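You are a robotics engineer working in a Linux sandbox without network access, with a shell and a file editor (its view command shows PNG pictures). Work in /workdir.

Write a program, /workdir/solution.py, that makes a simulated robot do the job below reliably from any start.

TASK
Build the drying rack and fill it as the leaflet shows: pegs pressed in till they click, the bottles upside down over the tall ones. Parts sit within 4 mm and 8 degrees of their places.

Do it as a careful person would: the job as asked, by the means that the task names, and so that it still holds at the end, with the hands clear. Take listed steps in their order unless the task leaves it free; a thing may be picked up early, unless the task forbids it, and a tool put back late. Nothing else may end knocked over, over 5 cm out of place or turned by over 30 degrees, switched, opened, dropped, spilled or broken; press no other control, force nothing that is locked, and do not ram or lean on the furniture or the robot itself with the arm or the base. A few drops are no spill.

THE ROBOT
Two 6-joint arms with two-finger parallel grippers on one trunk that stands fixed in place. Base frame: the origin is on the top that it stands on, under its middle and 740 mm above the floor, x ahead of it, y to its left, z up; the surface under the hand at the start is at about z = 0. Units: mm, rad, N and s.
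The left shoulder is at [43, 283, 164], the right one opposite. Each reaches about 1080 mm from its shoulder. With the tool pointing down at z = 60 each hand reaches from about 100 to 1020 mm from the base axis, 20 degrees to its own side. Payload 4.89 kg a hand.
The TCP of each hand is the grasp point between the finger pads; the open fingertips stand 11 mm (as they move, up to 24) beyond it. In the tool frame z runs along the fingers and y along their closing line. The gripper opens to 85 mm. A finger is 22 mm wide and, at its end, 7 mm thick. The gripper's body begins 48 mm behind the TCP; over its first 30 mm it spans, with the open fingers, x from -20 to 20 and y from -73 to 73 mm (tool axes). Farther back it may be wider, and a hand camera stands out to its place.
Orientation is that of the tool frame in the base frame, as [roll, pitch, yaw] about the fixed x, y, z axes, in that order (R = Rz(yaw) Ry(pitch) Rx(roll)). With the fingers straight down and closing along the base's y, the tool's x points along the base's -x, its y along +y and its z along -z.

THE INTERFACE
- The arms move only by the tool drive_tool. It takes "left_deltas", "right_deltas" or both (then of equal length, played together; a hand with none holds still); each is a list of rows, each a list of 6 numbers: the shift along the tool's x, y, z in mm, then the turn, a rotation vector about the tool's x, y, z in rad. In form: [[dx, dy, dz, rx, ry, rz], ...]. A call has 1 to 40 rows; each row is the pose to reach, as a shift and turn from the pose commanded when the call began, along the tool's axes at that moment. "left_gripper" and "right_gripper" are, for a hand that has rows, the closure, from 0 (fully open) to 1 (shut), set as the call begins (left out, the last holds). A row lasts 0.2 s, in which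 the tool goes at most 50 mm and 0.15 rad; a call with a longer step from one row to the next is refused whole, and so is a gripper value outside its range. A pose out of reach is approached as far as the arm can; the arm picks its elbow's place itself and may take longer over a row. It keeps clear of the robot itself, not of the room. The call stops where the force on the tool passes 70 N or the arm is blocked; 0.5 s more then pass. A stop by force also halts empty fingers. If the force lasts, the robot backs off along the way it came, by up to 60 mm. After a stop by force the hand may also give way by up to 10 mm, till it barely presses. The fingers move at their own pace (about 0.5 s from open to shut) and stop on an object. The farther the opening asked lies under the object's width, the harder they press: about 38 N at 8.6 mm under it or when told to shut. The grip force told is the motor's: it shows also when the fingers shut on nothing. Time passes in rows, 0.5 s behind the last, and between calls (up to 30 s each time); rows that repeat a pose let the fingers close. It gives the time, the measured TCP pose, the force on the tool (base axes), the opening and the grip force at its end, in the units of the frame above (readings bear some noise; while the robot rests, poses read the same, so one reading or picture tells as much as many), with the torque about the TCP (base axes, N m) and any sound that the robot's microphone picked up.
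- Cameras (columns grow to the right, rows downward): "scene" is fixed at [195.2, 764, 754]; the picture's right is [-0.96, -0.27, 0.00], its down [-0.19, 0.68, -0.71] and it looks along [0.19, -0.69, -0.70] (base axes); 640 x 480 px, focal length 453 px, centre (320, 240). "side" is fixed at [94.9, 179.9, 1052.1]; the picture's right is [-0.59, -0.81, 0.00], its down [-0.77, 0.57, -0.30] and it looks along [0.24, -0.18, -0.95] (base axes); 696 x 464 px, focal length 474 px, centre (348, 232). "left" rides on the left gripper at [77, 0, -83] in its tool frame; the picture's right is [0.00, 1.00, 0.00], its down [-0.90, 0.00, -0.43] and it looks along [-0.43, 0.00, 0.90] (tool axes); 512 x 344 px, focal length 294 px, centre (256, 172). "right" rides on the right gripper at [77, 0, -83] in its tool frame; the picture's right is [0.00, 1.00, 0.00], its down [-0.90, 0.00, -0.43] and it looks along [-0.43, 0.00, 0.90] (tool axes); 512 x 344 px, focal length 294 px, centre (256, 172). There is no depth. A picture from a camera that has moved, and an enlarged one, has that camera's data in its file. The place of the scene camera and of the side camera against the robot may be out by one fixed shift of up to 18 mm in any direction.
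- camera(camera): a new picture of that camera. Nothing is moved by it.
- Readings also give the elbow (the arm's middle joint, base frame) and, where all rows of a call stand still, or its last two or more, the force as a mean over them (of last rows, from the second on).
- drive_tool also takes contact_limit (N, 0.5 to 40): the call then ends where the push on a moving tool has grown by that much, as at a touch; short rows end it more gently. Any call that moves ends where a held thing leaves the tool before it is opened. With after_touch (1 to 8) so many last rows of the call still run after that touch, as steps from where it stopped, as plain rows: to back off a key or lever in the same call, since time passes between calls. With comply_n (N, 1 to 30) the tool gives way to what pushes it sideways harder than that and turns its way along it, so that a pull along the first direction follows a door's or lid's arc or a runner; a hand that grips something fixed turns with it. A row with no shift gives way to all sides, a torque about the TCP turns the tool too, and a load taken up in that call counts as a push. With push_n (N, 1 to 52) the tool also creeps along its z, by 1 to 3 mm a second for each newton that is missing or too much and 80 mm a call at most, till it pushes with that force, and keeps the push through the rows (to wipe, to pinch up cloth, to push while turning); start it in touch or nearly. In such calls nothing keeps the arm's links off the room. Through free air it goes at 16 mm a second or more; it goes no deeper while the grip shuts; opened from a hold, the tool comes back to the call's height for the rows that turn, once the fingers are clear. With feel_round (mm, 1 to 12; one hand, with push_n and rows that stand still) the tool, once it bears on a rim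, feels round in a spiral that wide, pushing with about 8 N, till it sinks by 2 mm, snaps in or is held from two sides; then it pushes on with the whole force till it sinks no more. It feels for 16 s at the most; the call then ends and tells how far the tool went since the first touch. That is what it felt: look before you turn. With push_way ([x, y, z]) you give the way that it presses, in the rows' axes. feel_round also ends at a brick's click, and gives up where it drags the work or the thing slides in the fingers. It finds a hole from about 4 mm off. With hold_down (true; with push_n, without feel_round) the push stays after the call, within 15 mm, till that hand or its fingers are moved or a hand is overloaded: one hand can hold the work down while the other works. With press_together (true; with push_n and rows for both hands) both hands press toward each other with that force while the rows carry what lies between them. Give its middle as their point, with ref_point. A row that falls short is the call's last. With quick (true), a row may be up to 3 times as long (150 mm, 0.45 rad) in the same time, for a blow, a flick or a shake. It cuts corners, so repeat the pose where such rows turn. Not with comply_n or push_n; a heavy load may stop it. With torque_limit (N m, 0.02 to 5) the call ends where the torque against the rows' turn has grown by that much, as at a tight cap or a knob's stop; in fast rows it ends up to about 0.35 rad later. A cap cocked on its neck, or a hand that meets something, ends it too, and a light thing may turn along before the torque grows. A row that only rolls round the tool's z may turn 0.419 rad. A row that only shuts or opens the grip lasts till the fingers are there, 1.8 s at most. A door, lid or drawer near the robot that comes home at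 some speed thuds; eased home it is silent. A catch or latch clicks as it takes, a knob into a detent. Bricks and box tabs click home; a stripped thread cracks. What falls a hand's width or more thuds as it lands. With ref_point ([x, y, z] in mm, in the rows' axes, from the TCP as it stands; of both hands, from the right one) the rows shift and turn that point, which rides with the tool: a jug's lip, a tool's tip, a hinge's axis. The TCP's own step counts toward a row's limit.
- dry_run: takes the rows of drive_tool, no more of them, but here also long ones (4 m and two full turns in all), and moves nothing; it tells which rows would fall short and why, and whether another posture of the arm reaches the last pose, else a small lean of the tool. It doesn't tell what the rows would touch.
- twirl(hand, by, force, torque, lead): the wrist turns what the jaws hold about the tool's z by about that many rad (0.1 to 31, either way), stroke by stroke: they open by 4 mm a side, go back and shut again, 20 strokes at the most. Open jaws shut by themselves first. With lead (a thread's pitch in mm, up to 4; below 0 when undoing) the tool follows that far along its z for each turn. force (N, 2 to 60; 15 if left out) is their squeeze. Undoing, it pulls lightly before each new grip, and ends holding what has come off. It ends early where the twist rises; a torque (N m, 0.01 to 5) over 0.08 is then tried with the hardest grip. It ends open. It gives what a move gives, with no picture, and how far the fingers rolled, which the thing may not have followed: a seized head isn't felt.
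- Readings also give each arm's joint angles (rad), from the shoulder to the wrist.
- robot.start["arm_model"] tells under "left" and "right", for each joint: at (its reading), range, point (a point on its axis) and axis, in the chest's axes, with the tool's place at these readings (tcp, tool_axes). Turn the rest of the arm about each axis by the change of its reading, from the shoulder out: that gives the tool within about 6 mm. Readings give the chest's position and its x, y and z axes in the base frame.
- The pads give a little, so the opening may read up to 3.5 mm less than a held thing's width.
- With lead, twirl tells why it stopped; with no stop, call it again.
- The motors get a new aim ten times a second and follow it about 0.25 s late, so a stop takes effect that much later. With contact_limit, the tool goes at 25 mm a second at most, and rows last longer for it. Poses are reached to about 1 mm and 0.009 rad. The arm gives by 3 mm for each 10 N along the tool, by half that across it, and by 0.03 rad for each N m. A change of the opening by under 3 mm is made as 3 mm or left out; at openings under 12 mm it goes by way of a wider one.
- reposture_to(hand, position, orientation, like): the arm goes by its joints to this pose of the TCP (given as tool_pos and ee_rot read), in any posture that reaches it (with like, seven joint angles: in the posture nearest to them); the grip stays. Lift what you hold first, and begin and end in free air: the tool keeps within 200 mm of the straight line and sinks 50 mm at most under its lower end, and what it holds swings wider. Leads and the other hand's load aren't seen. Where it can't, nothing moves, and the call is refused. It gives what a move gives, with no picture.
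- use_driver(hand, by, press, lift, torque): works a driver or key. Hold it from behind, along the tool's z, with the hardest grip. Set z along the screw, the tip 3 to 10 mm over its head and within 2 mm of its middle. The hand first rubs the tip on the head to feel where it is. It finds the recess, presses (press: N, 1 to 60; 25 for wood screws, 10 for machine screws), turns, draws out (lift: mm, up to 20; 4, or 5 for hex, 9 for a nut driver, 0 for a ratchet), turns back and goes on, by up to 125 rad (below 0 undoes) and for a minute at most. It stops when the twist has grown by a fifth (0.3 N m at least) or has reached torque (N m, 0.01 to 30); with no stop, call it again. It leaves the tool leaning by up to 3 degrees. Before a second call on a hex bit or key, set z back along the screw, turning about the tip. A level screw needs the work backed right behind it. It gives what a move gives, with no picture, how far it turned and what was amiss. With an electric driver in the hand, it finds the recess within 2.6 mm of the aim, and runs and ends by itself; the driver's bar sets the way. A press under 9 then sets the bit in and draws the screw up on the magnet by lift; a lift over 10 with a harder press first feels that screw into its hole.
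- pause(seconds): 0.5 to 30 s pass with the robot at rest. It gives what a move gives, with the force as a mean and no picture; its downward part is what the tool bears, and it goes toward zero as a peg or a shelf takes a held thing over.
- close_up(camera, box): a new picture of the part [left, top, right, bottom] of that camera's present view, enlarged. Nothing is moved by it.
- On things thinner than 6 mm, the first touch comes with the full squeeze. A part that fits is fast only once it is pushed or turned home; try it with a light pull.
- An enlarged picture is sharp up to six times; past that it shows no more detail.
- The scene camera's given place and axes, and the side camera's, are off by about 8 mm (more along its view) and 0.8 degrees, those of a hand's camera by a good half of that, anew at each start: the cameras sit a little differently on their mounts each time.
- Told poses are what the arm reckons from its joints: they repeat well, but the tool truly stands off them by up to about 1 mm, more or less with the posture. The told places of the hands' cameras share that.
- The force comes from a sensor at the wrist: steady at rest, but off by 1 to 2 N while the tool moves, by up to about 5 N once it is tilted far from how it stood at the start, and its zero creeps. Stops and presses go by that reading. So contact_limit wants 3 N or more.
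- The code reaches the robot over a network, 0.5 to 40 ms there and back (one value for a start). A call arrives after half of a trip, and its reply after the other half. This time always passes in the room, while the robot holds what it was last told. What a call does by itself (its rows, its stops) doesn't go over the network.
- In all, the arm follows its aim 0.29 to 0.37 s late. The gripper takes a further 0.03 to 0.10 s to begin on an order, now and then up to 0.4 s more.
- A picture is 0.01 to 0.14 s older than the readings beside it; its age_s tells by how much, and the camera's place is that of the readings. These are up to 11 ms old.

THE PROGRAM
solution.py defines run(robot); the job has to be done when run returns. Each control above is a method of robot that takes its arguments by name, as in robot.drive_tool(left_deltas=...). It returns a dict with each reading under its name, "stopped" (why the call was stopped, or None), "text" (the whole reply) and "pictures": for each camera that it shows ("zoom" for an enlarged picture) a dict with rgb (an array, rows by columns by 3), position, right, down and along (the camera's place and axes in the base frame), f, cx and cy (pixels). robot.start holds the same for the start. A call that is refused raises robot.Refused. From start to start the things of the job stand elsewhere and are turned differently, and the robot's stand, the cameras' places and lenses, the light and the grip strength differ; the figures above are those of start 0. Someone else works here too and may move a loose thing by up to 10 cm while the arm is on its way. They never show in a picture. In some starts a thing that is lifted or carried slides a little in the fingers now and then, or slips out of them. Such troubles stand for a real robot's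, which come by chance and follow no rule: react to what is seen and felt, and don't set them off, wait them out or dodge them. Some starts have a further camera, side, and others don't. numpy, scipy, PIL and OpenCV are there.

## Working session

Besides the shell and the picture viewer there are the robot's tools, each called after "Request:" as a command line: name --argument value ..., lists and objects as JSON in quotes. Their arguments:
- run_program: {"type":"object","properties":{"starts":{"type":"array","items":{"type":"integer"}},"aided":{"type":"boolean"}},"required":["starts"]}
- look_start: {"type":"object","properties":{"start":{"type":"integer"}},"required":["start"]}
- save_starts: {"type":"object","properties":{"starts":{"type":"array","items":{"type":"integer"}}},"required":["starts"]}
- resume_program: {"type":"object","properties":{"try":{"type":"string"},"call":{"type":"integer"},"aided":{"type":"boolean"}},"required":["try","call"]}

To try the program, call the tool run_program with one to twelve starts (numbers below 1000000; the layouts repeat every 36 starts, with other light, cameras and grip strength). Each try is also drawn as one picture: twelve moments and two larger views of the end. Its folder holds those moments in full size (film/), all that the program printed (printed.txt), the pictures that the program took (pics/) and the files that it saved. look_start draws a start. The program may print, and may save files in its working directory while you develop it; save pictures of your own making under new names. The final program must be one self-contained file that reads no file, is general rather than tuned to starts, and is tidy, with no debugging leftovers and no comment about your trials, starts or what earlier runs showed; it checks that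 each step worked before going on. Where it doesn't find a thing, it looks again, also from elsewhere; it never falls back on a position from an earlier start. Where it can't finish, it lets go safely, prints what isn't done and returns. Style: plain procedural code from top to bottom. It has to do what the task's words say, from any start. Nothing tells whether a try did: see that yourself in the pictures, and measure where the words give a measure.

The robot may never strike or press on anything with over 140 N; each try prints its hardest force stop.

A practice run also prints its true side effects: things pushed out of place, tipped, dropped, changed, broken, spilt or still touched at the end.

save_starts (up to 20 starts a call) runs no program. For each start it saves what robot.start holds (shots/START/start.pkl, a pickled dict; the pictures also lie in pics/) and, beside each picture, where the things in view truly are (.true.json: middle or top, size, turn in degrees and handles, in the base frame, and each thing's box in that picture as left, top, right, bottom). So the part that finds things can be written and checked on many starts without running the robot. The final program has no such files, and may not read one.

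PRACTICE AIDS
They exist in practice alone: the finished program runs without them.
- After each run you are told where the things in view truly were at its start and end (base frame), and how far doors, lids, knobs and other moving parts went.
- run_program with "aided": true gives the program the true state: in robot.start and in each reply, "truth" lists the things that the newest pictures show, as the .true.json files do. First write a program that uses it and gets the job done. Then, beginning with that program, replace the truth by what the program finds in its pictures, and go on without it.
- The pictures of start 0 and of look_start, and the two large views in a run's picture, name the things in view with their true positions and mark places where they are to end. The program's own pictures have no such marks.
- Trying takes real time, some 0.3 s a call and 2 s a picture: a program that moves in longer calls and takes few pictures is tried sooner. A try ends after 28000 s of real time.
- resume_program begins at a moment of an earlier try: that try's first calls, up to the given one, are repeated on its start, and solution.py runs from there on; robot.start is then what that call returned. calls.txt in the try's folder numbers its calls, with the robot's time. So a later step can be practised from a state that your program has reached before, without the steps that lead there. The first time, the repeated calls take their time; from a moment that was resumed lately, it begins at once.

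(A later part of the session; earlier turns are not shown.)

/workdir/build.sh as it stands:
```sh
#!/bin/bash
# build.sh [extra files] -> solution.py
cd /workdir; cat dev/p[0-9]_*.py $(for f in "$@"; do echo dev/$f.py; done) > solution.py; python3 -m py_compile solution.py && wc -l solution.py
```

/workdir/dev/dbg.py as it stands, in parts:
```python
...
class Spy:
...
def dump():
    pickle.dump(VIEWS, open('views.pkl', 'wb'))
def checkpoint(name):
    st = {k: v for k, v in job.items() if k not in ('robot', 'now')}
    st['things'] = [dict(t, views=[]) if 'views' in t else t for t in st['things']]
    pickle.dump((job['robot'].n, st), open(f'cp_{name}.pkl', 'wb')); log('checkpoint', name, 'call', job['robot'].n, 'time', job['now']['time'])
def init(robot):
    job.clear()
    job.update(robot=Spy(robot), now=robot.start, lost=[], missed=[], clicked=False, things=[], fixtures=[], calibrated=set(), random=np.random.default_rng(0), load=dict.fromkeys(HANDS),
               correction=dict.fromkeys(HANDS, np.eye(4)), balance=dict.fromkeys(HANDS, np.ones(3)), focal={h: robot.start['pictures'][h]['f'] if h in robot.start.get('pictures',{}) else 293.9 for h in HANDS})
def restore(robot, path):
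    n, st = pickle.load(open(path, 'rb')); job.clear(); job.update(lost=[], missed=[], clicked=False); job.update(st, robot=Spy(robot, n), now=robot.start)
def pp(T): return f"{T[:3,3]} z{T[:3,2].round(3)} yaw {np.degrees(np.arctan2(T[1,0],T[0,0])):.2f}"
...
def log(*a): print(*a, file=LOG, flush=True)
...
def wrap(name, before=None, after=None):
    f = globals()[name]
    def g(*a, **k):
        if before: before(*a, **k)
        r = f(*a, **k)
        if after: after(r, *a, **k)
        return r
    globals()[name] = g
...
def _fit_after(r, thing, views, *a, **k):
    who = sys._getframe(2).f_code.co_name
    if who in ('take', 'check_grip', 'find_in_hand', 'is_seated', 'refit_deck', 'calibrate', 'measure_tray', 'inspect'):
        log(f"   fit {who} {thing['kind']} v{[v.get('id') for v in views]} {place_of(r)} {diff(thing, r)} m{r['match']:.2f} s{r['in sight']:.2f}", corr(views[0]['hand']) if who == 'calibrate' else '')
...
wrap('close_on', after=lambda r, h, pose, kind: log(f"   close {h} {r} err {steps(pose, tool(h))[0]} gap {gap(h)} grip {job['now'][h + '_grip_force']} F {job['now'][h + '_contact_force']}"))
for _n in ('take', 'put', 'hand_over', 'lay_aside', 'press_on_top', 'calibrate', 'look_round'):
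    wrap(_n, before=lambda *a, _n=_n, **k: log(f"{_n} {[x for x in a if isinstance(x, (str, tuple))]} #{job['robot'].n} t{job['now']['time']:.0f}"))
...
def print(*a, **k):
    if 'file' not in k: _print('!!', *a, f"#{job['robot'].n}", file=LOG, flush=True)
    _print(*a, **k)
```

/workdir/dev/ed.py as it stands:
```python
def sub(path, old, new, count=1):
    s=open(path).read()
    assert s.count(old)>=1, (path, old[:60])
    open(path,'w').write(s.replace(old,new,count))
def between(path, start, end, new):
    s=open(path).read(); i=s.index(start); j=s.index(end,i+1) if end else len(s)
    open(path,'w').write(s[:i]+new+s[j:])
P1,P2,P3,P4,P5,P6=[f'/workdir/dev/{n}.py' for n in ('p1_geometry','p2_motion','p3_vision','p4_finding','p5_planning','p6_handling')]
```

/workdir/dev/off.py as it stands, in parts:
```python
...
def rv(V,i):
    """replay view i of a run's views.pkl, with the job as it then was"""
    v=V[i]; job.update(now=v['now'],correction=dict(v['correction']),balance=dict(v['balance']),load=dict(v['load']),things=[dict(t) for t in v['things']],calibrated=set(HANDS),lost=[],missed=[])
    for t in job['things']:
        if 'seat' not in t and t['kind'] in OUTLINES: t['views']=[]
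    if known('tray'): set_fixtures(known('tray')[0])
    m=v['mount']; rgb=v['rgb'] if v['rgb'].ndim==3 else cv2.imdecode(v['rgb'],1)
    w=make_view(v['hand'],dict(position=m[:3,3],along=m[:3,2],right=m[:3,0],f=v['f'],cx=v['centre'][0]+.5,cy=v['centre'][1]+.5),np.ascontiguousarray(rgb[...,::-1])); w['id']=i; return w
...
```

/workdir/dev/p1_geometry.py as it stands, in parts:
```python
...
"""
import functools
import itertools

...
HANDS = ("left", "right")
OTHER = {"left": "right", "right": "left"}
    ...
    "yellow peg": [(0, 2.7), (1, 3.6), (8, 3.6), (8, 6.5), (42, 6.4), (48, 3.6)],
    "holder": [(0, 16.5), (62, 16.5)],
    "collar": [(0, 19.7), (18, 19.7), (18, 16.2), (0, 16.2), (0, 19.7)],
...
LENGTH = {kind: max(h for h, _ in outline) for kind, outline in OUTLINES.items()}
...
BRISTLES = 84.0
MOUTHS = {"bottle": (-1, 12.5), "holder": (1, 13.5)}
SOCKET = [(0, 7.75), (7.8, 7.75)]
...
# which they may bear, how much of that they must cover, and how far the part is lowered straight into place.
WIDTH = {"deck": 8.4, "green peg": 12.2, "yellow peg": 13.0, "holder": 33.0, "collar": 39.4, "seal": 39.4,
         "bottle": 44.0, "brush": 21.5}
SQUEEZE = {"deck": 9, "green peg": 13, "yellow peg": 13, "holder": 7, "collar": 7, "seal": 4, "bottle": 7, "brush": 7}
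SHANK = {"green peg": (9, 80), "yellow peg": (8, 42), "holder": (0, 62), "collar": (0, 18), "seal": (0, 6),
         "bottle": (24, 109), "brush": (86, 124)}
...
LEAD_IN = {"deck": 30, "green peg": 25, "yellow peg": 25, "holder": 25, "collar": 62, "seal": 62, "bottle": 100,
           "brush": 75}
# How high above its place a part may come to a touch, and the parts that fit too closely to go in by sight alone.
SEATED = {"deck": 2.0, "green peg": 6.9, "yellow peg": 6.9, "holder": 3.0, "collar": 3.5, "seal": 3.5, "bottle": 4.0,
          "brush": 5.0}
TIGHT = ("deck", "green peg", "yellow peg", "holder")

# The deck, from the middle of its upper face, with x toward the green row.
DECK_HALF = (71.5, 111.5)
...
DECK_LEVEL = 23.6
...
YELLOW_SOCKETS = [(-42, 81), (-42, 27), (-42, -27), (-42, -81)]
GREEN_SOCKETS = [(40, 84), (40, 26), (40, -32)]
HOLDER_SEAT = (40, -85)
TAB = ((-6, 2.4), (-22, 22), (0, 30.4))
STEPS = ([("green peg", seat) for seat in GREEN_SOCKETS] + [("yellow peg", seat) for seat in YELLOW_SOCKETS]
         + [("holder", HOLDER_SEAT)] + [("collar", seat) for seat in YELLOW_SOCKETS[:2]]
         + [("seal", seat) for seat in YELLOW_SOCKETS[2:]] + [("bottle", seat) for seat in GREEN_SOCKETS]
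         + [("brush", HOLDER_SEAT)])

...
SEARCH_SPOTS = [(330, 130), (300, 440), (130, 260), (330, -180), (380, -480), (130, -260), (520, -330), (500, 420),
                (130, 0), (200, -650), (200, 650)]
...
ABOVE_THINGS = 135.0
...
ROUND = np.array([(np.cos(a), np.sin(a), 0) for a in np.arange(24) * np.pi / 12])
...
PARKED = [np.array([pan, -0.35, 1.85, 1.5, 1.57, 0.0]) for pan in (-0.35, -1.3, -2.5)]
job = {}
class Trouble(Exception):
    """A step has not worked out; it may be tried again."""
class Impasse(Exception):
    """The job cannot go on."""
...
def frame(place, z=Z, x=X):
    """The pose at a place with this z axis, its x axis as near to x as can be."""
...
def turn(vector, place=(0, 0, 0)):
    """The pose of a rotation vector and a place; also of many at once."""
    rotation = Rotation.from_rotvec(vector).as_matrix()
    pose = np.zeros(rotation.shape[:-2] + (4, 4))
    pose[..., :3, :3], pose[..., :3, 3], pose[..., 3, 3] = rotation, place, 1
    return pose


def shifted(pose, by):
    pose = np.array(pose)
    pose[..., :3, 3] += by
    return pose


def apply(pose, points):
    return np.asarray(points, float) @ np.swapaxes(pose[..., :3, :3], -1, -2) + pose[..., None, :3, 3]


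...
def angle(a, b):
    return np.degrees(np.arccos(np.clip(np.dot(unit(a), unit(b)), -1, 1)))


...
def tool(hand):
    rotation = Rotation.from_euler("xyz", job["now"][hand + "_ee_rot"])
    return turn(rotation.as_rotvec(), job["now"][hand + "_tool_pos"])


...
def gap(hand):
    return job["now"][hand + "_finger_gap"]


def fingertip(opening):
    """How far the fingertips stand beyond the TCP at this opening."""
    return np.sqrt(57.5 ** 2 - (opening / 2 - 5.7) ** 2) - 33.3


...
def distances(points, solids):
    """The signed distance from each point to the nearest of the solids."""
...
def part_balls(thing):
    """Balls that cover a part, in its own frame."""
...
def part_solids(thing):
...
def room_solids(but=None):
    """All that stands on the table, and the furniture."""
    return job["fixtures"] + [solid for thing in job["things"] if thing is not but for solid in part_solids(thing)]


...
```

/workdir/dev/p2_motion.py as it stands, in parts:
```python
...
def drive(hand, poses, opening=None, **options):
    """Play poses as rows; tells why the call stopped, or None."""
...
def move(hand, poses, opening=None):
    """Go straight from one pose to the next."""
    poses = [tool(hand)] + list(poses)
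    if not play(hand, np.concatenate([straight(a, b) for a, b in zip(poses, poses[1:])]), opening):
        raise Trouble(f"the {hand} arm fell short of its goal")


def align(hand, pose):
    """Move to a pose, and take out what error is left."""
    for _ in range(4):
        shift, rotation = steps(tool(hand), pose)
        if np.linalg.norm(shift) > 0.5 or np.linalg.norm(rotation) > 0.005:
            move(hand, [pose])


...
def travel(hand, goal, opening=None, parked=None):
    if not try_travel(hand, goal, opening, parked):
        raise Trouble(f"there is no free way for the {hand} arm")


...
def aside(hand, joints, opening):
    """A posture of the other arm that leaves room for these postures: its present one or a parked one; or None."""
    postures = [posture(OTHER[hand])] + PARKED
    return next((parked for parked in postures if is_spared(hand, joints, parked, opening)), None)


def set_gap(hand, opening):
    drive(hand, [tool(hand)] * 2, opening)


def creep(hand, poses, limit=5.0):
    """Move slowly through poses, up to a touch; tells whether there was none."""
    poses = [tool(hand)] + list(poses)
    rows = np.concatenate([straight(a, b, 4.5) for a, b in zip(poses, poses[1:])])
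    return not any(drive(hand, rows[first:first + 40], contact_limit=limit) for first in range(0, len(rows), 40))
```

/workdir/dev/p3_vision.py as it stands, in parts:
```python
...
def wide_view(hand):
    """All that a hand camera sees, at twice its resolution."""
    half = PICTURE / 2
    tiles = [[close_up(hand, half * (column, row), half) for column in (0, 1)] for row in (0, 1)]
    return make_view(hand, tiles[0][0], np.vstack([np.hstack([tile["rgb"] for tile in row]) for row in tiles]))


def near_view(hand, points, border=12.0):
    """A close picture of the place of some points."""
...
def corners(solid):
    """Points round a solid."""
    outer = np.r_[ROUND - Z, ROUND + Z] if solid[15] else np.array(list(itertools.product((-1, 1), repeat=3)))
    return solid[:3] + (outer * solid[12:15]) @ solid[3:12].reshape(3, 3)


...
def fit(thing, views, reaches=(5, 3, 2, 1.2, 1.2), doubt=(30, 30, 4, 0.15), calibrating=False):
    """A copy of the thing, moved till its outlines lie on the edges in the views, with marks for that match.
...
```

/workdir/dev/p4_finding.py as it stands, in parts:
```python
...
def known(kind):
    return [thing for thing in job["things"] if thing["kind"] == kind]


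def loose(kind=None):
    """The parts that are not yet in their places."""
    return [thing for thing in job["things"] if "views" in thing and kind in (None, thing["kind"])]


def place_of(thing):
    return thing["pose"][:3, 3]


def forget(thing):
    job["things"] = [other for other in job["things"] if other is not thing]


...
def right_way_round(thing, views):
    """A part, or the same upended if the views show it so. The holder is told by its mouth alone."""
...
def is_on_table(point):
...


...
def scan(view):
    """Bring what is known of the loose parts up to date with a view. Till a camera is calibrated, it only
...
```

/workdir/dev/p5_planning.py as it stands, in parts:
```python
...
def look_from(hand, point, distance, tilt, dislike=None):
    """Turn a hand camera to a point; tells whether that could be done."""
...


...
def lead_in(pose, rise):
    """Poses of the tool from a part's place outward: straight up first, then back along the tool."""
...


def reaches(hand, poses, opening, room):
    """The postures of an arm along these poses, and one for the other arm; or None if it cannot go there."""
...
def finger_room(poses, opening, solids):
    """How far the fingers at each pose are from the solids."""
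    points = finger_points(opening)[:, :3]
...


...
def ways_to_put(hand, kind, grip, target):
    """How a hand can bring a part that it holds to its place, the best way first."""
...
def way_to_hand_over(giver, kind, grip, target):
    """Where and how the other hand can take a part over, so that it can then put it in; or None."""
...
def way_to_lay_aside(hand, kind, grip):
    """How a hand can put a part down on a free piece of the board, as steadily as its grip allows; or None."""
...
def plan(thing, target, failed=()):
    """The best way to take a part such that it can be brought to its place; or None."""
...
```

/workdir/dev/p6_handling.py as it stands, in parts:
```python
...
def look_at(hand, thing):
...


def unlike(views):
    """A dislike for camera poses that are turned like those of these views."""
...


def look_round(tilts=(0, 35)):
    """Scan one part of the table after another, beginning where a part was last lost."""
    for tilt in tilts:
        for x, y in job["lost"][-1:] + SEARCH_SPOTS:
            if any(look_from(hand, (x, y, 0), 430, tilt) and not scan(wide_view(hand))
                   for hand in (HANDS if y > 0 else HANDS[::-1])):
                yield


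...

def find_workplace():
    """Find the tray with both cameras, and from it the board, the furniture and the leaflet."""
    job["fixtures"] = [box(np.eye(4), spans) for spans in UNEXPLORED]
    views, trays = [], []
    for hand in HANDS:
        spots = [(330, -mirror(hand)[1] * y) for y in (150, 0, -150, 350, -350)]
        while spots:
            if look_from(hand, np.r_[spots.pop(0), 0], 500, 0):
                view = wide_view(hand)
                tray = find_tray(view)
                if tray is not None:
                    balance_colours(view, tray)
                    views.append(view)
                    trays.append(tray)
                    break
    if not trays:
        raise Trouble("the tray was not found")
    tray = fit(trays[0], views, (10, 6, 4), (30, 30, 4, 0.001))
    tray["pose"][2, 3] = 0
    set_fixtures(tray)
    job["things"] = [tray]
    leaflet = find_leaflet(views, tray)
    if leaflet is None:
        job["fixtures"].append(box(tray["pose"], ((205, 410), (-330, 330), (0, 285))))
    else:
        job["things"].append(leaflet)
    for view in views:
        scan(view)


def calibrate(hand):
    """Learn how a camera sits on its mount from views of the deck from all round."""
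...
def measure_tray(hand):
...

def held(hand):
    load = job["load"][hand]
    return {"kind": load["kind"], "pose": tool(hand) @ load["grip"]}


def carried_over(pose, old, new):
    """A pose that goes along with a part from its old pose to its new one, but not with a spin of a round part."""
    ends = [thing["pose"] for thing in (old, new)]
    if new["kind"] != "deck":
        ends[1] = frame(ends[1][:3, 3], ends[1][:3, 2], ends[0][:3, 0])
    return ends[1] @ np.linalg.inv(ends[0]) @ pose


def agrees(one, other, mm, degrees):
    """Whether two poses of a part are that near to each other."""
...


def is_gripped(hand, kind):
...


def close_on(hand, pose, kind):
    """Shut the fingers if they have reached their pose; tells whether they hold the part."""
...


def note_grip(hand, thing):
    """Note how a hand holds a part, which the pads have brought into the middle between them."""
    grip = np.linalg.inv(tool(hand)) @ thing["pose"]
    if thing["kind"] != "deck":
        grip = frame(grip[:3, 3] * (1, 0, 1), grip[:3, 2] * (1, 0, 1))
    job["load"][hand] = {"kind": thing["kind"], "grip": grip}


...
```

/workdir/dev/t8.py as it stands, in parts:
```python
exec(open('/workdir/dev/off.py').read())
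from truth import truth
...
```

```bash
cd /workdir && python3 - <<'E'
exec(open('/workdir/dev/ed.py').read())
sub(P1,'"holder": [(0, 16.5), (62, 16.5)]','"holder": [(0, 16.25), (61.5, 16.25)]')
sub(P1,'"holder": (1, 13.5)','"holder": (1, 13.2)')
sub(P1,'"holder": 33.0','"holder": 32.5')
sub(P1,'"holder": (0, 62)','"holder": (0, 61)')
sub(P1,'"seal": 4, "bottle": 7','"seal": 8, "bottle": 7')
sub(P1,'''SEATED = {"deck": 2.0, "green peg": 6.9, "yellow peg": 6.9,''','''SEATED = {"deck": 2.0, "green peg": 5.8, "yellow peg": 5.8,''')
sub(P1,'''TIGHT = ("deck", "green peg", "yellow peg", "holder")
''','''TIGHT = ("deck", "green peg", "yellow peg", "holder")
DETENT = 3.7
''')
sub(P4,'''def forget(thing):''','''def held(hand):
    load = job["load"][hand]
    return {"kind": load["kind"], "pose": tool(hand) @ load["grip"]}


def forget(thing):''')
between(P6,'def look_round(','def find_workplace','''def look_round():
    """Scan one part of the table after another, beginning where a part was last lost."""
    spots, lost, job["lost"] = SEARCH_SPOTS, job["lost"], None
    if lost is not None:
        spots = [lost[:2]] + sorted(spots, key=lambda spot: np.linalg.norm(spot - lost[:2]))
    for tilt, (x, y) in itertools.product((0, 35, 55), spots):
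        for hand in HANDS if y > 0 else HANDS[::-1]:
            if look_from(hand, (x, y, 0), 430, tilt):
                scan(wide_view(hand))
                yield
                break


def survey(least):
    """Look round till the place of every part is known."""
    needed = collections.Counter(kind for kind, _ in STEPS[:None if is_placed(*STEPS[0]) else 1])
    for count, _ in zip(range(1, 2 * len(SEARCH_SPOTS)), look_round()):
        things = job["things"] + [load for load in job["load"].values() if load]
        if count >= least and not needed - collections.Counter(thing["kind"] for thing in things):
            break


def look_closely(hand, thing):
    """Look at a loose part from the side, and make sure which way round it is."""
    axis = thing["pose"][:3, 2]
    if look_from(hand, place_of(thing), 230, 35, lambda lenses: 6 * np.abs(lenses[:, :3, 2] @ axis)):
        scan(wide_view(hand))
    if thing["kind"] == "holder" and look_from(hand, place_of(thing), 230, 45,
                                               lambda lenses: -12 * np.abs(lenses[:, :3, 2] @ axis)):
        scan(wide_view(hand))
    if thing["views"]:
        thing.update(right_way_round(thing, thing["views"]))


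''')
between(P6,'def held(hand):','def carried_over','')
between(P6,'def note_grip(',None,'''def in_grip(hand, thing):
    """The pose of a part in the frame of the tool, where the pads have brought it into the middle between them."""
    grip = np.linalg.inv(tool(hand)) @ thing["pose"]
    return grip if thing["kind"] == "deck" else frame(grip[:3, 3] * (1, 0, 1), grip[:3, 2] * (1, 0, 1))


def note_grip(hand, thing):
    job["load"][hand] = {"kind": thing["kind"], "grip": in_grip(hand, thing)}


def lose(thing, why):
    """Give up what is known of the place of a part."""
    forget(thing)
    job["lost"] = place_of(thing)
    raise Trouble(f"the {thing['kind']} {why}")


def check_hold(hand):
    part = held(hand)
    if not is_gripped(hand, part["kind"]):
        job["load"][hand] = None
        lose(part, f"has slipped out of the {hand} hand")


def find_in_hand(hand, views):
    """The part that a hand holds, wherever it may have slid between the pads; or None."""
    expected, pivot = held(hand), tool(hand) @ turn(0 * Z, 12 * Z)
    best = fit(expected, views, (6, 4, 3, 2, 1.2, 1.2), (10, 10, 10, 0.2))
    for swing, slide in itertools.product((0, -0.3, 0.3, -0.6, 0.6), (0, 10, 20)):
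        if best["match"] > 0.65:
            break
        pose = shifted(pivot @ turn(swing * Y) @ np.linalg.inv(pivot) @ expected["pose"], -slide * Z)
        found = fit(dict(expected, pose=pose), views, (8, 6, 4, 3, 2, 1.2, 1.2), (10, 10, 10, 0.2))
        best = found if found["match"] > best["match"] + 0.03 else best
    return best if best["match"] > 0.45 else None


def check_grip(hand, closely=False):
    """Make sure that a part has not slid in the fingers. If in doubt, the other hand looks at it from the side."""
    check_hold(hand)
    expected, watcher = held(hand), OTHER[hand]
    views = [look_at(hand, expected)]
    found = fit(expected, views, (4, 2, 1.2, 1.2), (2, 2, 2, 0.05))
    if expected["kind"] != "deck":
        mm, degrees = (1.3, 1.5) if expected["kind"] in TIGHT else (2, 3)
        if not closely and found["match"] > 0.55 and agrees(expected, found, mm, degrees):
            return
        across = tool(hand)[:3, 1]
        if look_from(watcher, place_of(expected), 220, 65, lambda lenses: -8 * np.abs(lenses[:, :3, 2] @ across)):
            views.append(near_view(watcher, corners(part_solids(expected)[0]), 30))
    found = find_in_hand(hand, views)
    if found is None:
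        lay_aside(hand)
        raise Trouble(f"it is not clear how the {expected['kind']} lies in the {hand} hand")
    note_grip(hand, found)
    if not agrees(expected, held(hand), 2.5, 3):
        raise Trouble(f"the {expected['kind']} has slid in the {hand} hand")


def in_the_way(kind, target):
    """The loose parts of a kind that lie where one of them is to go."""
    solids, balls = part_solids({"kind": kind, "pose": target}), part_balls({"kind": kind})
    return [part for part in loose(kind) if (distances(apply(part["pose"], balls[:, :3]), solids) < balls[:, 3]).any()]


def choose(kind, target):
    """A loose part of a kind, and the way to take it; the table is searched if there is none."""
    for _ in itertools.chain([None], look_round()):
        parts, last_resort = in_the_way(kind, target) or loose(kind), None
        for thing in sorted(parts, key=lambda thing: np.linalg.norm(place_of(thing) - target[:3, 3])):
            way = plan(thing, target, job["missed"])
            if way is not None and way["use"] != "lay aside":
                return thing, way
            last_resort = last_resort or way and (thing, way)
        if last_resort:
            return last_resort
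    raise Impasse(f"no {kind} was found that can be taken")


def choose_with_care(kind, seat):
    """The same, after the hand that is to take the part has had a close look at it."""
    thing, way = choose(kind, place_for(kind, seat))
    for _ in range(4):
        seen, hand = thing, way["hand"]
        if hand not in job["calibrated"]:
            calibrate(hand)
            measure_tray(hand)
        look_closely(hand, thing)
        if not any(part is seen for part in loose()):
            lose(seen, "is no longer where it was")
        thing, way = choose(kind, place_for(kind, seat))
        if thing is seen and way["hand"] == hand:
            break
    return thing, way


def take(kind, seat):
    """Pick up a part of a kind."""
    thing, way = choose_with_care(kind, seat)
    hand, pose, planned = way["hand"], way["pose"], dict(thing)
    views, before = [view for view in thing["views"] if view["hand"] == hand][-2:], {id(part) for part in loose()}
    travel(hand, way["joints"][-1], way["opening"], way["parked"])
    scan(wide_view(hand))
    if any(id(part) not in before and np.linalg.norm(place_of(part) - pose[:3, 3]) < 170 for part in loose()):
        raise Trouble(f"things have been moved near the {kind}")
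    for is_near in (False, True):
        path = lead_in(pose, LEAD_IN[kind])
        halfway = np.argmax(np.linalg.norm((path - pose)[:, :3, 3], axis=1) > 45)
        if is_near:
            creep(hand, path[:halfway - 1:-1])
        views.append(look_at(hand, thing))
        if fit(thing, views[-1:], (4, 2, 1.5), (4, 4, 3, 0.1))["match"] < 0.5:
            lose(thing, "is no longer where it was")
        thing.update(fit(thing, views, (3, 2, 1.2, 1.2)), views=views[-2:])
        pose = carried_over(way["pose"], planned, thing)
    if "peg" in kind:
        thing.update(right_way_round(thing, views))
    if not agrees(planned, thing, 4, 8):
        raise Trouble(f"the {kind} lies otherwise than it seemed")
    path = lead_in(pose, LEAD_IN[kind])
    align(hand, path[halfway])
    creep(hand, path[halfway - 1::-1])
    if not close_on(hand, pose, kind):
        job["missed"].append((hand, pose))
        set_gap(hand, way["opening"])
        lose(thing, "was missed by the fingers")
    forget(thing)
    note_grip(hand, thing)
    move(hand, lead_in(tool(hand), LEAD_IN[kind])[1:])
    check_hold(hand)


def hand_over(giver, meeting):
    """Pass a part to the other hand."""
    taker, kind = OTHER[giver], job["load"][giver]["kind"]
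    travel(giver, meeting["giver"], None, aside(giver, meeting["giver"], gap(giver)))
    travel(taker, meeting["taker"], meeting["opening"])
    check_hold(giver)
    expected = held(giver)
    found = find_in_hand(giver, [look_at(giver, expected), look_at(taker, expected)])
    if found is None or not agrees(expected, found, 4, 5):
        check_grip(giver, closely=True)
        raise Trouble(f"the {kind} was not clearly seen in the {giver} hand")
    found["pose"] = frame(place_of(found), (tool(giver) @ in_grip(giver, found))[:3, 2])
    pose = carried_over(tool(giver) @ meeting["relative"], expected, found)
    align(taker, shifted(pose, -55 * pose[:3, 2]))
    creep(taker, [pose])
    check_hold(giver)
    if not close_on(taker, pose, kind):
        set_gap(taker, meeting["opening"])
        move(taker, [shifted(pose, -70 * pose[:3, 2])])
        raise Trouble(f"the {taker} hand has missed the {kind}")
    note_grip(taker, found)
    job["load"][giver] = None
    set_gap(giver, meeting["opening"])
    move(giver, [shifted(tool(giver), -70 * tool(giver)[:3, 2])])
    check_hold(taker)


def let_go(hand, opening):
    """Open the fingers and draw them away."""
    kind, job["load"][hand] = job["load"][hand]["kind"], None
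    set_gap(hand, opening)
    path = lead_in(tool(hand), LEAD_IN[kind])
    creep(hand, path[1:-3], 15)
    move(hand, path[-3:])


def lay_aside(hand):
    """Put a part down on a free spot, from where it can be taken afresh."""
    part = held(hand)
    way = way_to_lay_aside(hand, part["kind"], job["load"][hand]["grip"])
    if way is None:
        raise Trouble(f"there is no room to put the {part['kind']} down")
    travel(hand, way["joints"][-1], None, way["parked"])
    creep(hand, list(lead_in(way["pose"], 40)[::-1]) + [shifted(way["pose"], -3 * Z)], 4)
    check_hold(hand)
    job["lost"] = place_of(held(hand))
    let_go(hand, way["opening"])


# ---------------------------------------------------------------- putting parts in

def place_for(kind, seat):
    """The pose of a part in the finished rack."""
    if kind == "deck":
        return shifted(known("tray")[0]["pose"], DECK_LEVEL * Z)
    return known("deck")[0]["pose"] @ frame((*seat, LENGTH[kind] / 2 + 3 * (kind == "brush")))


def is_placed(kind, seat):
    return any(thing.get("seat") == seat for thing in known(kind))


def refit_deck(view):
    """The deck has a little play in the tray, and takes the parts on it along."""
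    deck = known("deck")[0]
    found = fit(deck, [view], (5, 3, 2, 1.2), (3, 3, 0.1, 0.001))
    if found["match"] > 0.5 and found["in sight"] > 0.15:
        deck.update(found)
        for part in job["things"]:
            if "seat" in part and part is not deck:
                part["pose"] = place_for(part["kind"], part["seat"])


def is_seated(kind, seat, view):
    """Whether a part shows upright in its place."""
    if kind != "deck":
        refit_deck(view)
    part = {"kind": kind, "pose": place_for(kind, seat)}
    found = fit(part, [view], (4, 2, 1.2, 1.2), (4, 4, 0.3, 0.005))
    return found["match"] > 0.5 and found["in sight"] > 0.25 and agrees(part, found, 3, 3)


def press(hand, force, over=None, **options):
    """Push the tool straight down with a force. The arm gives way sideways under it, unless it is kept over a point."""
    pose = tool(hand)
    offset = np.zeros(3) if over is None else (over - pose[:3, 3]) * (1, 1, 0)
    rows = [shifted(pose, min(row / 3, 1) * offset) for row in range(1, 7)]
    drive(hand, rows, push_n=force, push_way=(-pose[2, :3]).tolist(), **options)


def press_home(hand, over):
    """Press ever harder till there is a click or the fingers have slid down to the deck, and then ease off."""
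    for force in (17, 24, 31, 38, 45, 52):
        if not job["clicked"] and finger_room(tool(hand)[None], gap(hand), part_solids(known("deck")[0]))[0] > 1:
            press(hand, force, over)
    for force in (14, 3):
        press(hand, force, over)


def press_on_top(hand, peg):
    """Right a peg that stands loose in its socket, and press it home with the tips of the shut fingers."""
    half = LENGTH[peg["kind"]] / 2
    view = look_at(hand, peg)
    found = fit(dict(peg, pose=shifted(peg["pose"], DETENT * Z)), [view], (6, 4, 3, 2, 1.2), (4, 4, 0.5, 0.2))
    top, home = apply(found["pose"], [half * Z])[0], place_of(peg) + half * Z
    for heading in sorted(ROUND, key=lambda heading: -heading @ tool(hand)[:3, 0]):
        path = lead_in(frame(top + fingertip(0) * Z, -Z, heading), 25)
        way = reaches(hand, path, 0.0, room_solids())
        if way is not None:
            set_gap(hand, 0)
            travel(hand, way[0][-1], None, way[1])
            align(hand, path[-4])
            if not creep(hand, [shifted(path[0], -(DETENT + 3) * Z)]):
                press(hand, 5)
                press(hand, 5, home)
                press_home(hand, home)
            return move(hand, lead_in(tool(hand), 25)[-4:])


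def lower(hand, pose):
    """Lower a part into its place, which the tool has reached at this pose; tells whether it has gone in."""
    kind = job["load"][hand]["kind"]

    def is_in():
        check_hold(hand)
        return tool(hand)[2, 3] - pose[2, 3] < SEATED[kind]

    job["clicked"] = False
    creep(hand, [shifted(pose, -4 * Z)])
    over = tool(hand)[:3, 3]
    if "peg" in kind:
        press(hand, 10, over)
    if kind in TIGHT and not is_in():
        press(hand, 10, feel_round=4)
        press(hand, 3)
        over = tool(hand)[:3, 3]
    if not is_in():
        return False
    if "peg" in kind:
        press_home(hand, over)
    return True


def put(hand, seat, way):
    """Bring the part that a hand holds to its place, let it go, and make sure that it sits there."""
    kind = job["load"][hand]["kind"]
    travel(hand, way["joints"][-1], None, way["parked"])
    check_grip(hand, closely="balked" in job["load"][hand])
    if kind != "deck":
        refit_deck(wide_view(hand))
    part = {"kind": kind, "pose": place_for(kind, seat), "seat": seat}
    pose = carried_over(way["pose"], {"pose": way["pose"] @ job["load"][hand]["grip"]}, part)
    path = lead_in(pose, LEAD_IN[kind])
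    move(hand, path[:-5:-1])
    align(hand, path[-4])
    if not lower(hand, pose):
        job["load"][hand]["balked"] = True
        move(hand, lead_in(tool(hand), LEAD_IN[kind])[-4:])
        lose(part, "does not go into its place")
    let_go(hand, way["opening"])
    if "peg" in kind:
        for _ in range(2):
            if not job["clicked"]:
                press_on_top(hand, part)
        is_done = job["clicked"]
    else:
        is_done = (is_seated(kind, seat, wide_view(hand))
                   or look_from(hand, place_of(part), 260, 30) and is_seated(kind, seat, wide_view(hand)))
    if not is_done:
        lose(part, "does not sit as it should")
    job["things"].append(dict(part, pose=place_for(kind, seat)))


# ---------------------------------------------------------------- the job

def withdraw():
    """After a trouble, bring the hands up and take note of a part that has slipped out."""
    for hand in HANDS:
        if job["load"][hand] is not None:
            check_hold(hand)
    for hand in HANDS:
        if tool(hand)[2, 3] < ABOVE_THINGS or job["load"][hand] is None and tool(hand)[2, 3] < 200:
            creep(hand, lead_in(tool(hand), 40)[1:], 15)


def advance(kind, seat):
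    """Do the next thing that brings a part of a kind nearer to its seat."""
    if kind != "deck" and len(job["calibrated"]) < 2:
        for hand in HANDS:
            calibrate(hand)
        survey(8)
    if job["lost"] is not None:
        survey(1)
    hand = next((hand for hand in HANDS if job["load"][hand] is not None), None)
    if hand is None:
        return take(kind, seat)
    load, target = job["load"][hand], place_for(kind, seat)
    if load["kind"] != kind or in_the_way(kind, target):
        return lay_aside(hand)
    if angle(load["grip"][:3, 2], -Z) < 60:
        way = next(ways_to_put(hand, kind, load["grip"], target), None)
        if way is not None:
            return put(hand, seat, way)
    meeting = None if kind == "deck" else way_to_hand_over(hand, kind, load["grip"], target)
    return lay_aside(hand) if meeting is None else hand_over(hand, meeting)


def persist(step, is_done, tries=24):
    """Repeat a step till its aim is reached, whatever troubles come up."""
    is_troubled = False
    for _ in range(tries):
        if is_done():
            return
        try:
            if is_troubled:
                withdraw()
            is_troubled = False
            step()
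        except (Trouble, job["robot"].Refused) as trouble:
            print(f"Trying again: {trouble}.")
            is_troubled = True
    if not is_done():
        raise Impasse("too many tries have failed")


def install(kind, seat):
    job["missed"] = []
    persist(lambda: advance(kind, seat), lambda: is_placed(kind, seat))


def inspect():
    """Look at the rack from several sides. A part that shows in its place in none of the views counts as lost."""
    doubtful, views = [part for part in job["things"] if "seat" in part and part["kind"] not in TIGHT[:3]], []
    for hand in HANDS * 3:
        if doubtful and look_from(hand, place_of(known("deck")[0]) + 30 * Z, 300, 30, unlike(views)):
            views.append(wide_view(hand))
            doubtful = [part for part in doubtful if not is_seated(part["kind"], part["seat"], views[-1])]
    for part in doubtful:
        forget(part)
        job["lost"] = place_of(part)
    job["inspected"] = True


def clear_hands():
    """Put down what is still held, and park the arms."""
    for hand in HANDS:
        if job["load"][hand] is not None:
            lay_aside(hand)
    for hand in HANDS:
        travel(hand, PARKED[0])
    job["parked"] = True


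def run(robot):
    job.clear()
    job.update(robot=robot, now=robot.start, things=[], fixtures=[], lost=None, missed=[], clicked=False,
               calibrated=set(), load=dict.fromkeys(HANDS), random=np.random.default_rng(0),
               correction=dict.fromkeys(HANDS, np.eye(4)), balance=dict.fromkeys(HANDS, np.ones(3)),
               focal={hand: robot.start["pictures"][hand]["f"] for hand in HANDS})
''')
sub(P1,'import functools\n','import collections\nimport functools\n')
sub(P1,'''STEPS = ([("green peg", seat) for seat in GREEN_SOCKETS] + [("yellow peg", seat) for seat in YELLOW_SOCKETS]
         + [("holder", HOLDER_SEAT)] + [("collar", seat) for seat in YELLOW_SOCKETS[:2]]
         + [("seal", seat) for seat in YELLOW_SOCKETS[2:]] + [("bottle", seat) for seat in GREEN_SOCKETS]
         + [("brush", HOLDER_SEAT)])''','''SEATS = {"deck": [(0, 0)], "green peg": GREEN_SOCKETS, "yellow peg": YELLOW_SOCKETS, "holder": [HOLDER_SEAT],
         "collar": YELLOW_SOCKETS[:2], "seal": YELLOW_SOCKETS[2:], "bottle": GREEN_SOCKETS, "brush": [HOLDER_SEAT]}
STEPS = [(kind, seat) for kind, seats in SEATS.items() for seat in seats]''')
E
```

```text
(no output)
```

```bash
cd /workdir && python3 - <<'E'
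exec(open('/workdir/dev/ed.py').read())
sub(P6,'''    if kind != "deck" and len(job["calibrated"]) < 2:
        for hand in HANDS:
            calibrate(hand)
        survey(8)
''','')
between(P6,'def persist(','def inspect','''def attempt(step, *arguments):
    """Try a step; tells whether it went without trouble."""
    try:
        if job["troubled"]:
            withdraw()
        job["troubled"] = False
        step(*arguments)
    except (Trouble, job["robot"].Refused) as trouble:
        print(f"Trouble: {trouble}.")
        job["troubled"] = True
    return not job["troubled"]


def persist(step, *arguments):
    if not any(attempt(step, *arguments) for _ in range(4)):
        raise Impasse("a step has failed again and again")


def install(kind, seat):
    job["missed"], tries = [], 0
    while not is_placed(kind, seat):
        tries += 1
        if tries > 24:
            raise Impasse(f"the {kind} could not be put in")
        attempt(advance, kind, seat)


''')
sub(P6,'''    job["inspected"] = True
''','')
sub(P6,'''    job["parked"] = True
''','')
between(P6,'def run(robot):',None,'''def build():
    persist(find_workplace)
    install(*STEPS[0])
    for hand in HANDS:
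        persist(calibrate, hand)
    persist(survey, 8)
    for _ in range(3):
        for kind, seat in STEPS:
            install(kind, seat)
        persist(inspect)
        if all(is_placed(kind, seat) for kind, seat in STEPS):
            break


def run(robot):
    job.clear()
    job.update(robot=robot, now=robot.start, things=[], fixtures=[], lost=None, missed=[], clicked=False,
               troubled=False, calibrated=set(), load=dict.fromkeys(HANDS), random=np.random.default_rng(0),
               correction=dict.fromkeys(HANDS, np.eye(4)), balance=dict.fromkeys(HANDS, np.ones(3)),
               focal={hand: robot.start["pictures"][hand]["f"] for hand in HANDS})
    try:
        build()
    except Impasse as impasse:
        print(f"Stopping: {impasse}.")
    if not any(attempt(clear_hands) for _ in range(4)):
        print("Not done: the hands are not clear.")
    undone = [kind for kind, seat in STEPS if not is_placed(kind, seat)]
    print(f"Not in place: {', '.join(undone)}." if undone else "The rack is built and filled.")
''')
D='/workdir/dev/dbg.py'
sub(D,"lost=[], missed=[], clicked=False, things","lost=None, troubled=False, missed=[], clicked=False, things")
sub(D,"job.update(lost=[], missed=[], clicked=False); job.update(st, robot=Spy(robot, n), now=robot.start)","job.update(missed=[], clicked=False, troubled=False); job.update(st, robot=Spy(robot, n), now=robot.start, lost=None)")
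sub(D,"'calibrate', 'look_round')","'calibrate', 'survey', 'inspect', 'clear_hands')")
sub(D,"'measure_tray', 'inspect')","'measure_tray', 'press_on_top')")
s=open(D).read()+'''
class Abort(Exception): pass
TROUBLES = [0, 14]
def _count(ok, *a):
    TROUBLES[0] += not ok
    if TROUBLES[0] > TROUBLES[1]: raise Abort('too many troubles')
wrap('attempt', after=_count)
wrap('install', after=lambda r, kind, seat: checkpoint(STEPS.index((kind, seat))) if not os.path.exists(f'cp_{STEPS.index((kind, seat))}.pkl') else None)
wrap('survey', after=lambda r, least: checkpoint('surveyed') if least > 1 else None)
wrap('is_seated', after=lambda r, kind, seat, v: log('   seated', kind, seat, r))
wrap('right_way_round', after=lambda r, t, v: log('   upended', t['kind']) if r['pose'][:3, 2] @ t['pose'][:3, 2] < 0 else None)
'''
open(D,'w').write(s)
sub('/workdir/dev/off.py','lost=[],missed=[]','lost=None,missed=[]')
E
cat > dev/e7.py <<'E'
_run = run
def run(robot):
    try:
        _run(Spy(robot))
    except Abort as a:
        print('aborted', a)
    finally:
        dump(); log('end', job['robot'].n, job['now']['time'])
E
cat > dev/e9.py <<'E'
def run(robot):
    restore(robot, '/workdir/runs/016_start24/cp_4.pkl')
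    job['things'] = [t for t in job['things'] if is_on_table(place_of(t))]
    try:
        thing, way = choose_with_care('seal', YELLOW_SOCKETS[0]); hand = way['hand']
        travel(hand, way["joints"][-1], way["opening"], way["parked"])
        views = thing['views'][-1:] + [look_at(hand, thing)]
        planned = dict(thing); thing.update(fit(thing, views, (3, 2, 1.2, 1.2)))
        pose = carried_over(way["pose"], planned, thing)
        job['robot'].loud = True
        align(hand, shifted(pose, 30 * Z)); creep(hand, [pose]); look_at(hand, thing)
        for g in (39, 36, 33, 30, 27):
            set_gap(hand, g); look_at(hand, thing)
            move(hand, [shifted(pose, 12 * Z)]); look_at(hand, thing)
            creep(hand, [pose])
        set_gap(hand, 47); set_gap(hand, 30)
        note_grip(hand, thing); move(hand, [shifted(pose, 110 * Z)]); look_at(hand, held(hand))
        job['robot'].loud = False
        look_from(OTHER[hand], place_of(held(hand)), 200, 65); near_view(OTHER[hand], corners(part_solids(held(hand))[0]), 20)
        creep(hand, [pose]); let_go(hand, 47)
        set_gap(hand, 30); log('empty', gap(hand), job['now'][hand + '_grip_force']); set_gap(hand, 47)
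        for kind, seat in [('holder', HOLDER_SEAT), ('bottle', GREEN_SOCKETS[0]), ('bottle', GREEN_SOCKETS[1]), ('bottle', GREEN_SOCKETS[2]), ('brush', HOLDER_SEAT), ('yellow peg', YELLOW_SOCKETS[2]), ('yellow peg', YELLOW_SOCKETS[3])]:
            TROUBLES[:] = 0, 4
            try: install(kind, seat)
            except (Abort, Impasse) as a: print(a)
    finally:
        dump()
E
./build.sh dbg e9
```

```text
1939 solution.py
```

Request:
resume_program --try "016_start24" --call 357 --aided true

```text
start 24: the program ran to its end; ended at 1109 s after 457 calls; force stops 0; side effects: none; picture: runs/018_start24/film.png
truly, at the start (base frame, mm): white peg deck middle [410.0, 250.0, 24.0], turned -90.0 degrees; small blue bottle middle [451.0, -223.0, 62.0], turned -92.0 degrees; small blue bottle middle [483.0, -496.0, 21.0], turned 174.0 degrees; small blue bottle middle [473.0, -353.0, 62.0], turned 160.0 degrees; black collar middle [270.0, 292.0, 15.0], turned -74.0 degrees; orange seal middle [315.0, -200.0, 17.0], turned -90.0 degrees; black collar middle [188.0, 190.0, 14.0], turned 88.0 degrees; orange seal middle [315.0, -275.0, 17.0], turned -90.0 degrees; teal brush holder middle [144.0, -278.0, 16.0], turned 86.0 degrees; pink neck brush middle [382.0, -355.0, 70.0], turned -90.0 degrees; tall green peg middle [230.0, -190.0, 51.0], turned -90.0 degrees; tall green peg middle [230.0, -245.0, 51.0], turned -90.0 degrees; tall green peg middle [230.0, -300.0, 51.0], turned -90.0 degrees; short yellow peg middle [177.0, 295.0, 8.0], turned -43.0 degrees; short yellow peg middle [246.0, 235.0, 12.0], turned -142.0 degrees; short yellow peg middle [277.0, 356.0, 12.0], turned -56.0 degrees
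truly, at the end (base frame, mm): white peg deck middle [320.0, -18.0, 36.0], turned -90.0 degrees; small blue bottle middle [360.0, 68.0, 79.0], turned -129.0 degrees; small blue bottle middle [360.0, -51.0, 79.0], turned -156.0 degrees; small blue bottle middle [360.0, 8.0, 79.0], turned -21.0 degrees; black collar middle [270.0, 292.0, 15.0], turned -74.0 degrees; orange seal middle [314.0, -201.0, 17.0], turned -90.0 degrees; black collar middle [188.0, 190.0, 13.0], turned 88.0 degrees; orange seal middle [315.0, -275.0, 17.0], turned -90.0 degrees; teal brush holder middle [359.0, -103.0, 54.0], turned 114.0 degrees; pink neck brush middle [359.0, -102.0, 91.0], turned -28.0 degrees; tall green peg middle [360.0, 66.0, 67.0], turned -73.0 degrees; tall green peg middle [360.0, 9.0, 67.0], turned -58.0 degrees; tall green peg middle [360.0, -50.0, 67.0], turned -78.0 degrees; short yellow peg middle [278.0, -45.0, 48.0], turned -91.0 degrees; short yellow peg middle [278.0, 9.0, 48.0], turned 106.0 degrees; short yellow peg middle [278.0, -100.0, 49.0], turned 13.0 degrees
Trouble: the holder lies otherwise than it seemed.
Trouble: things have been moved near the bottle.
```

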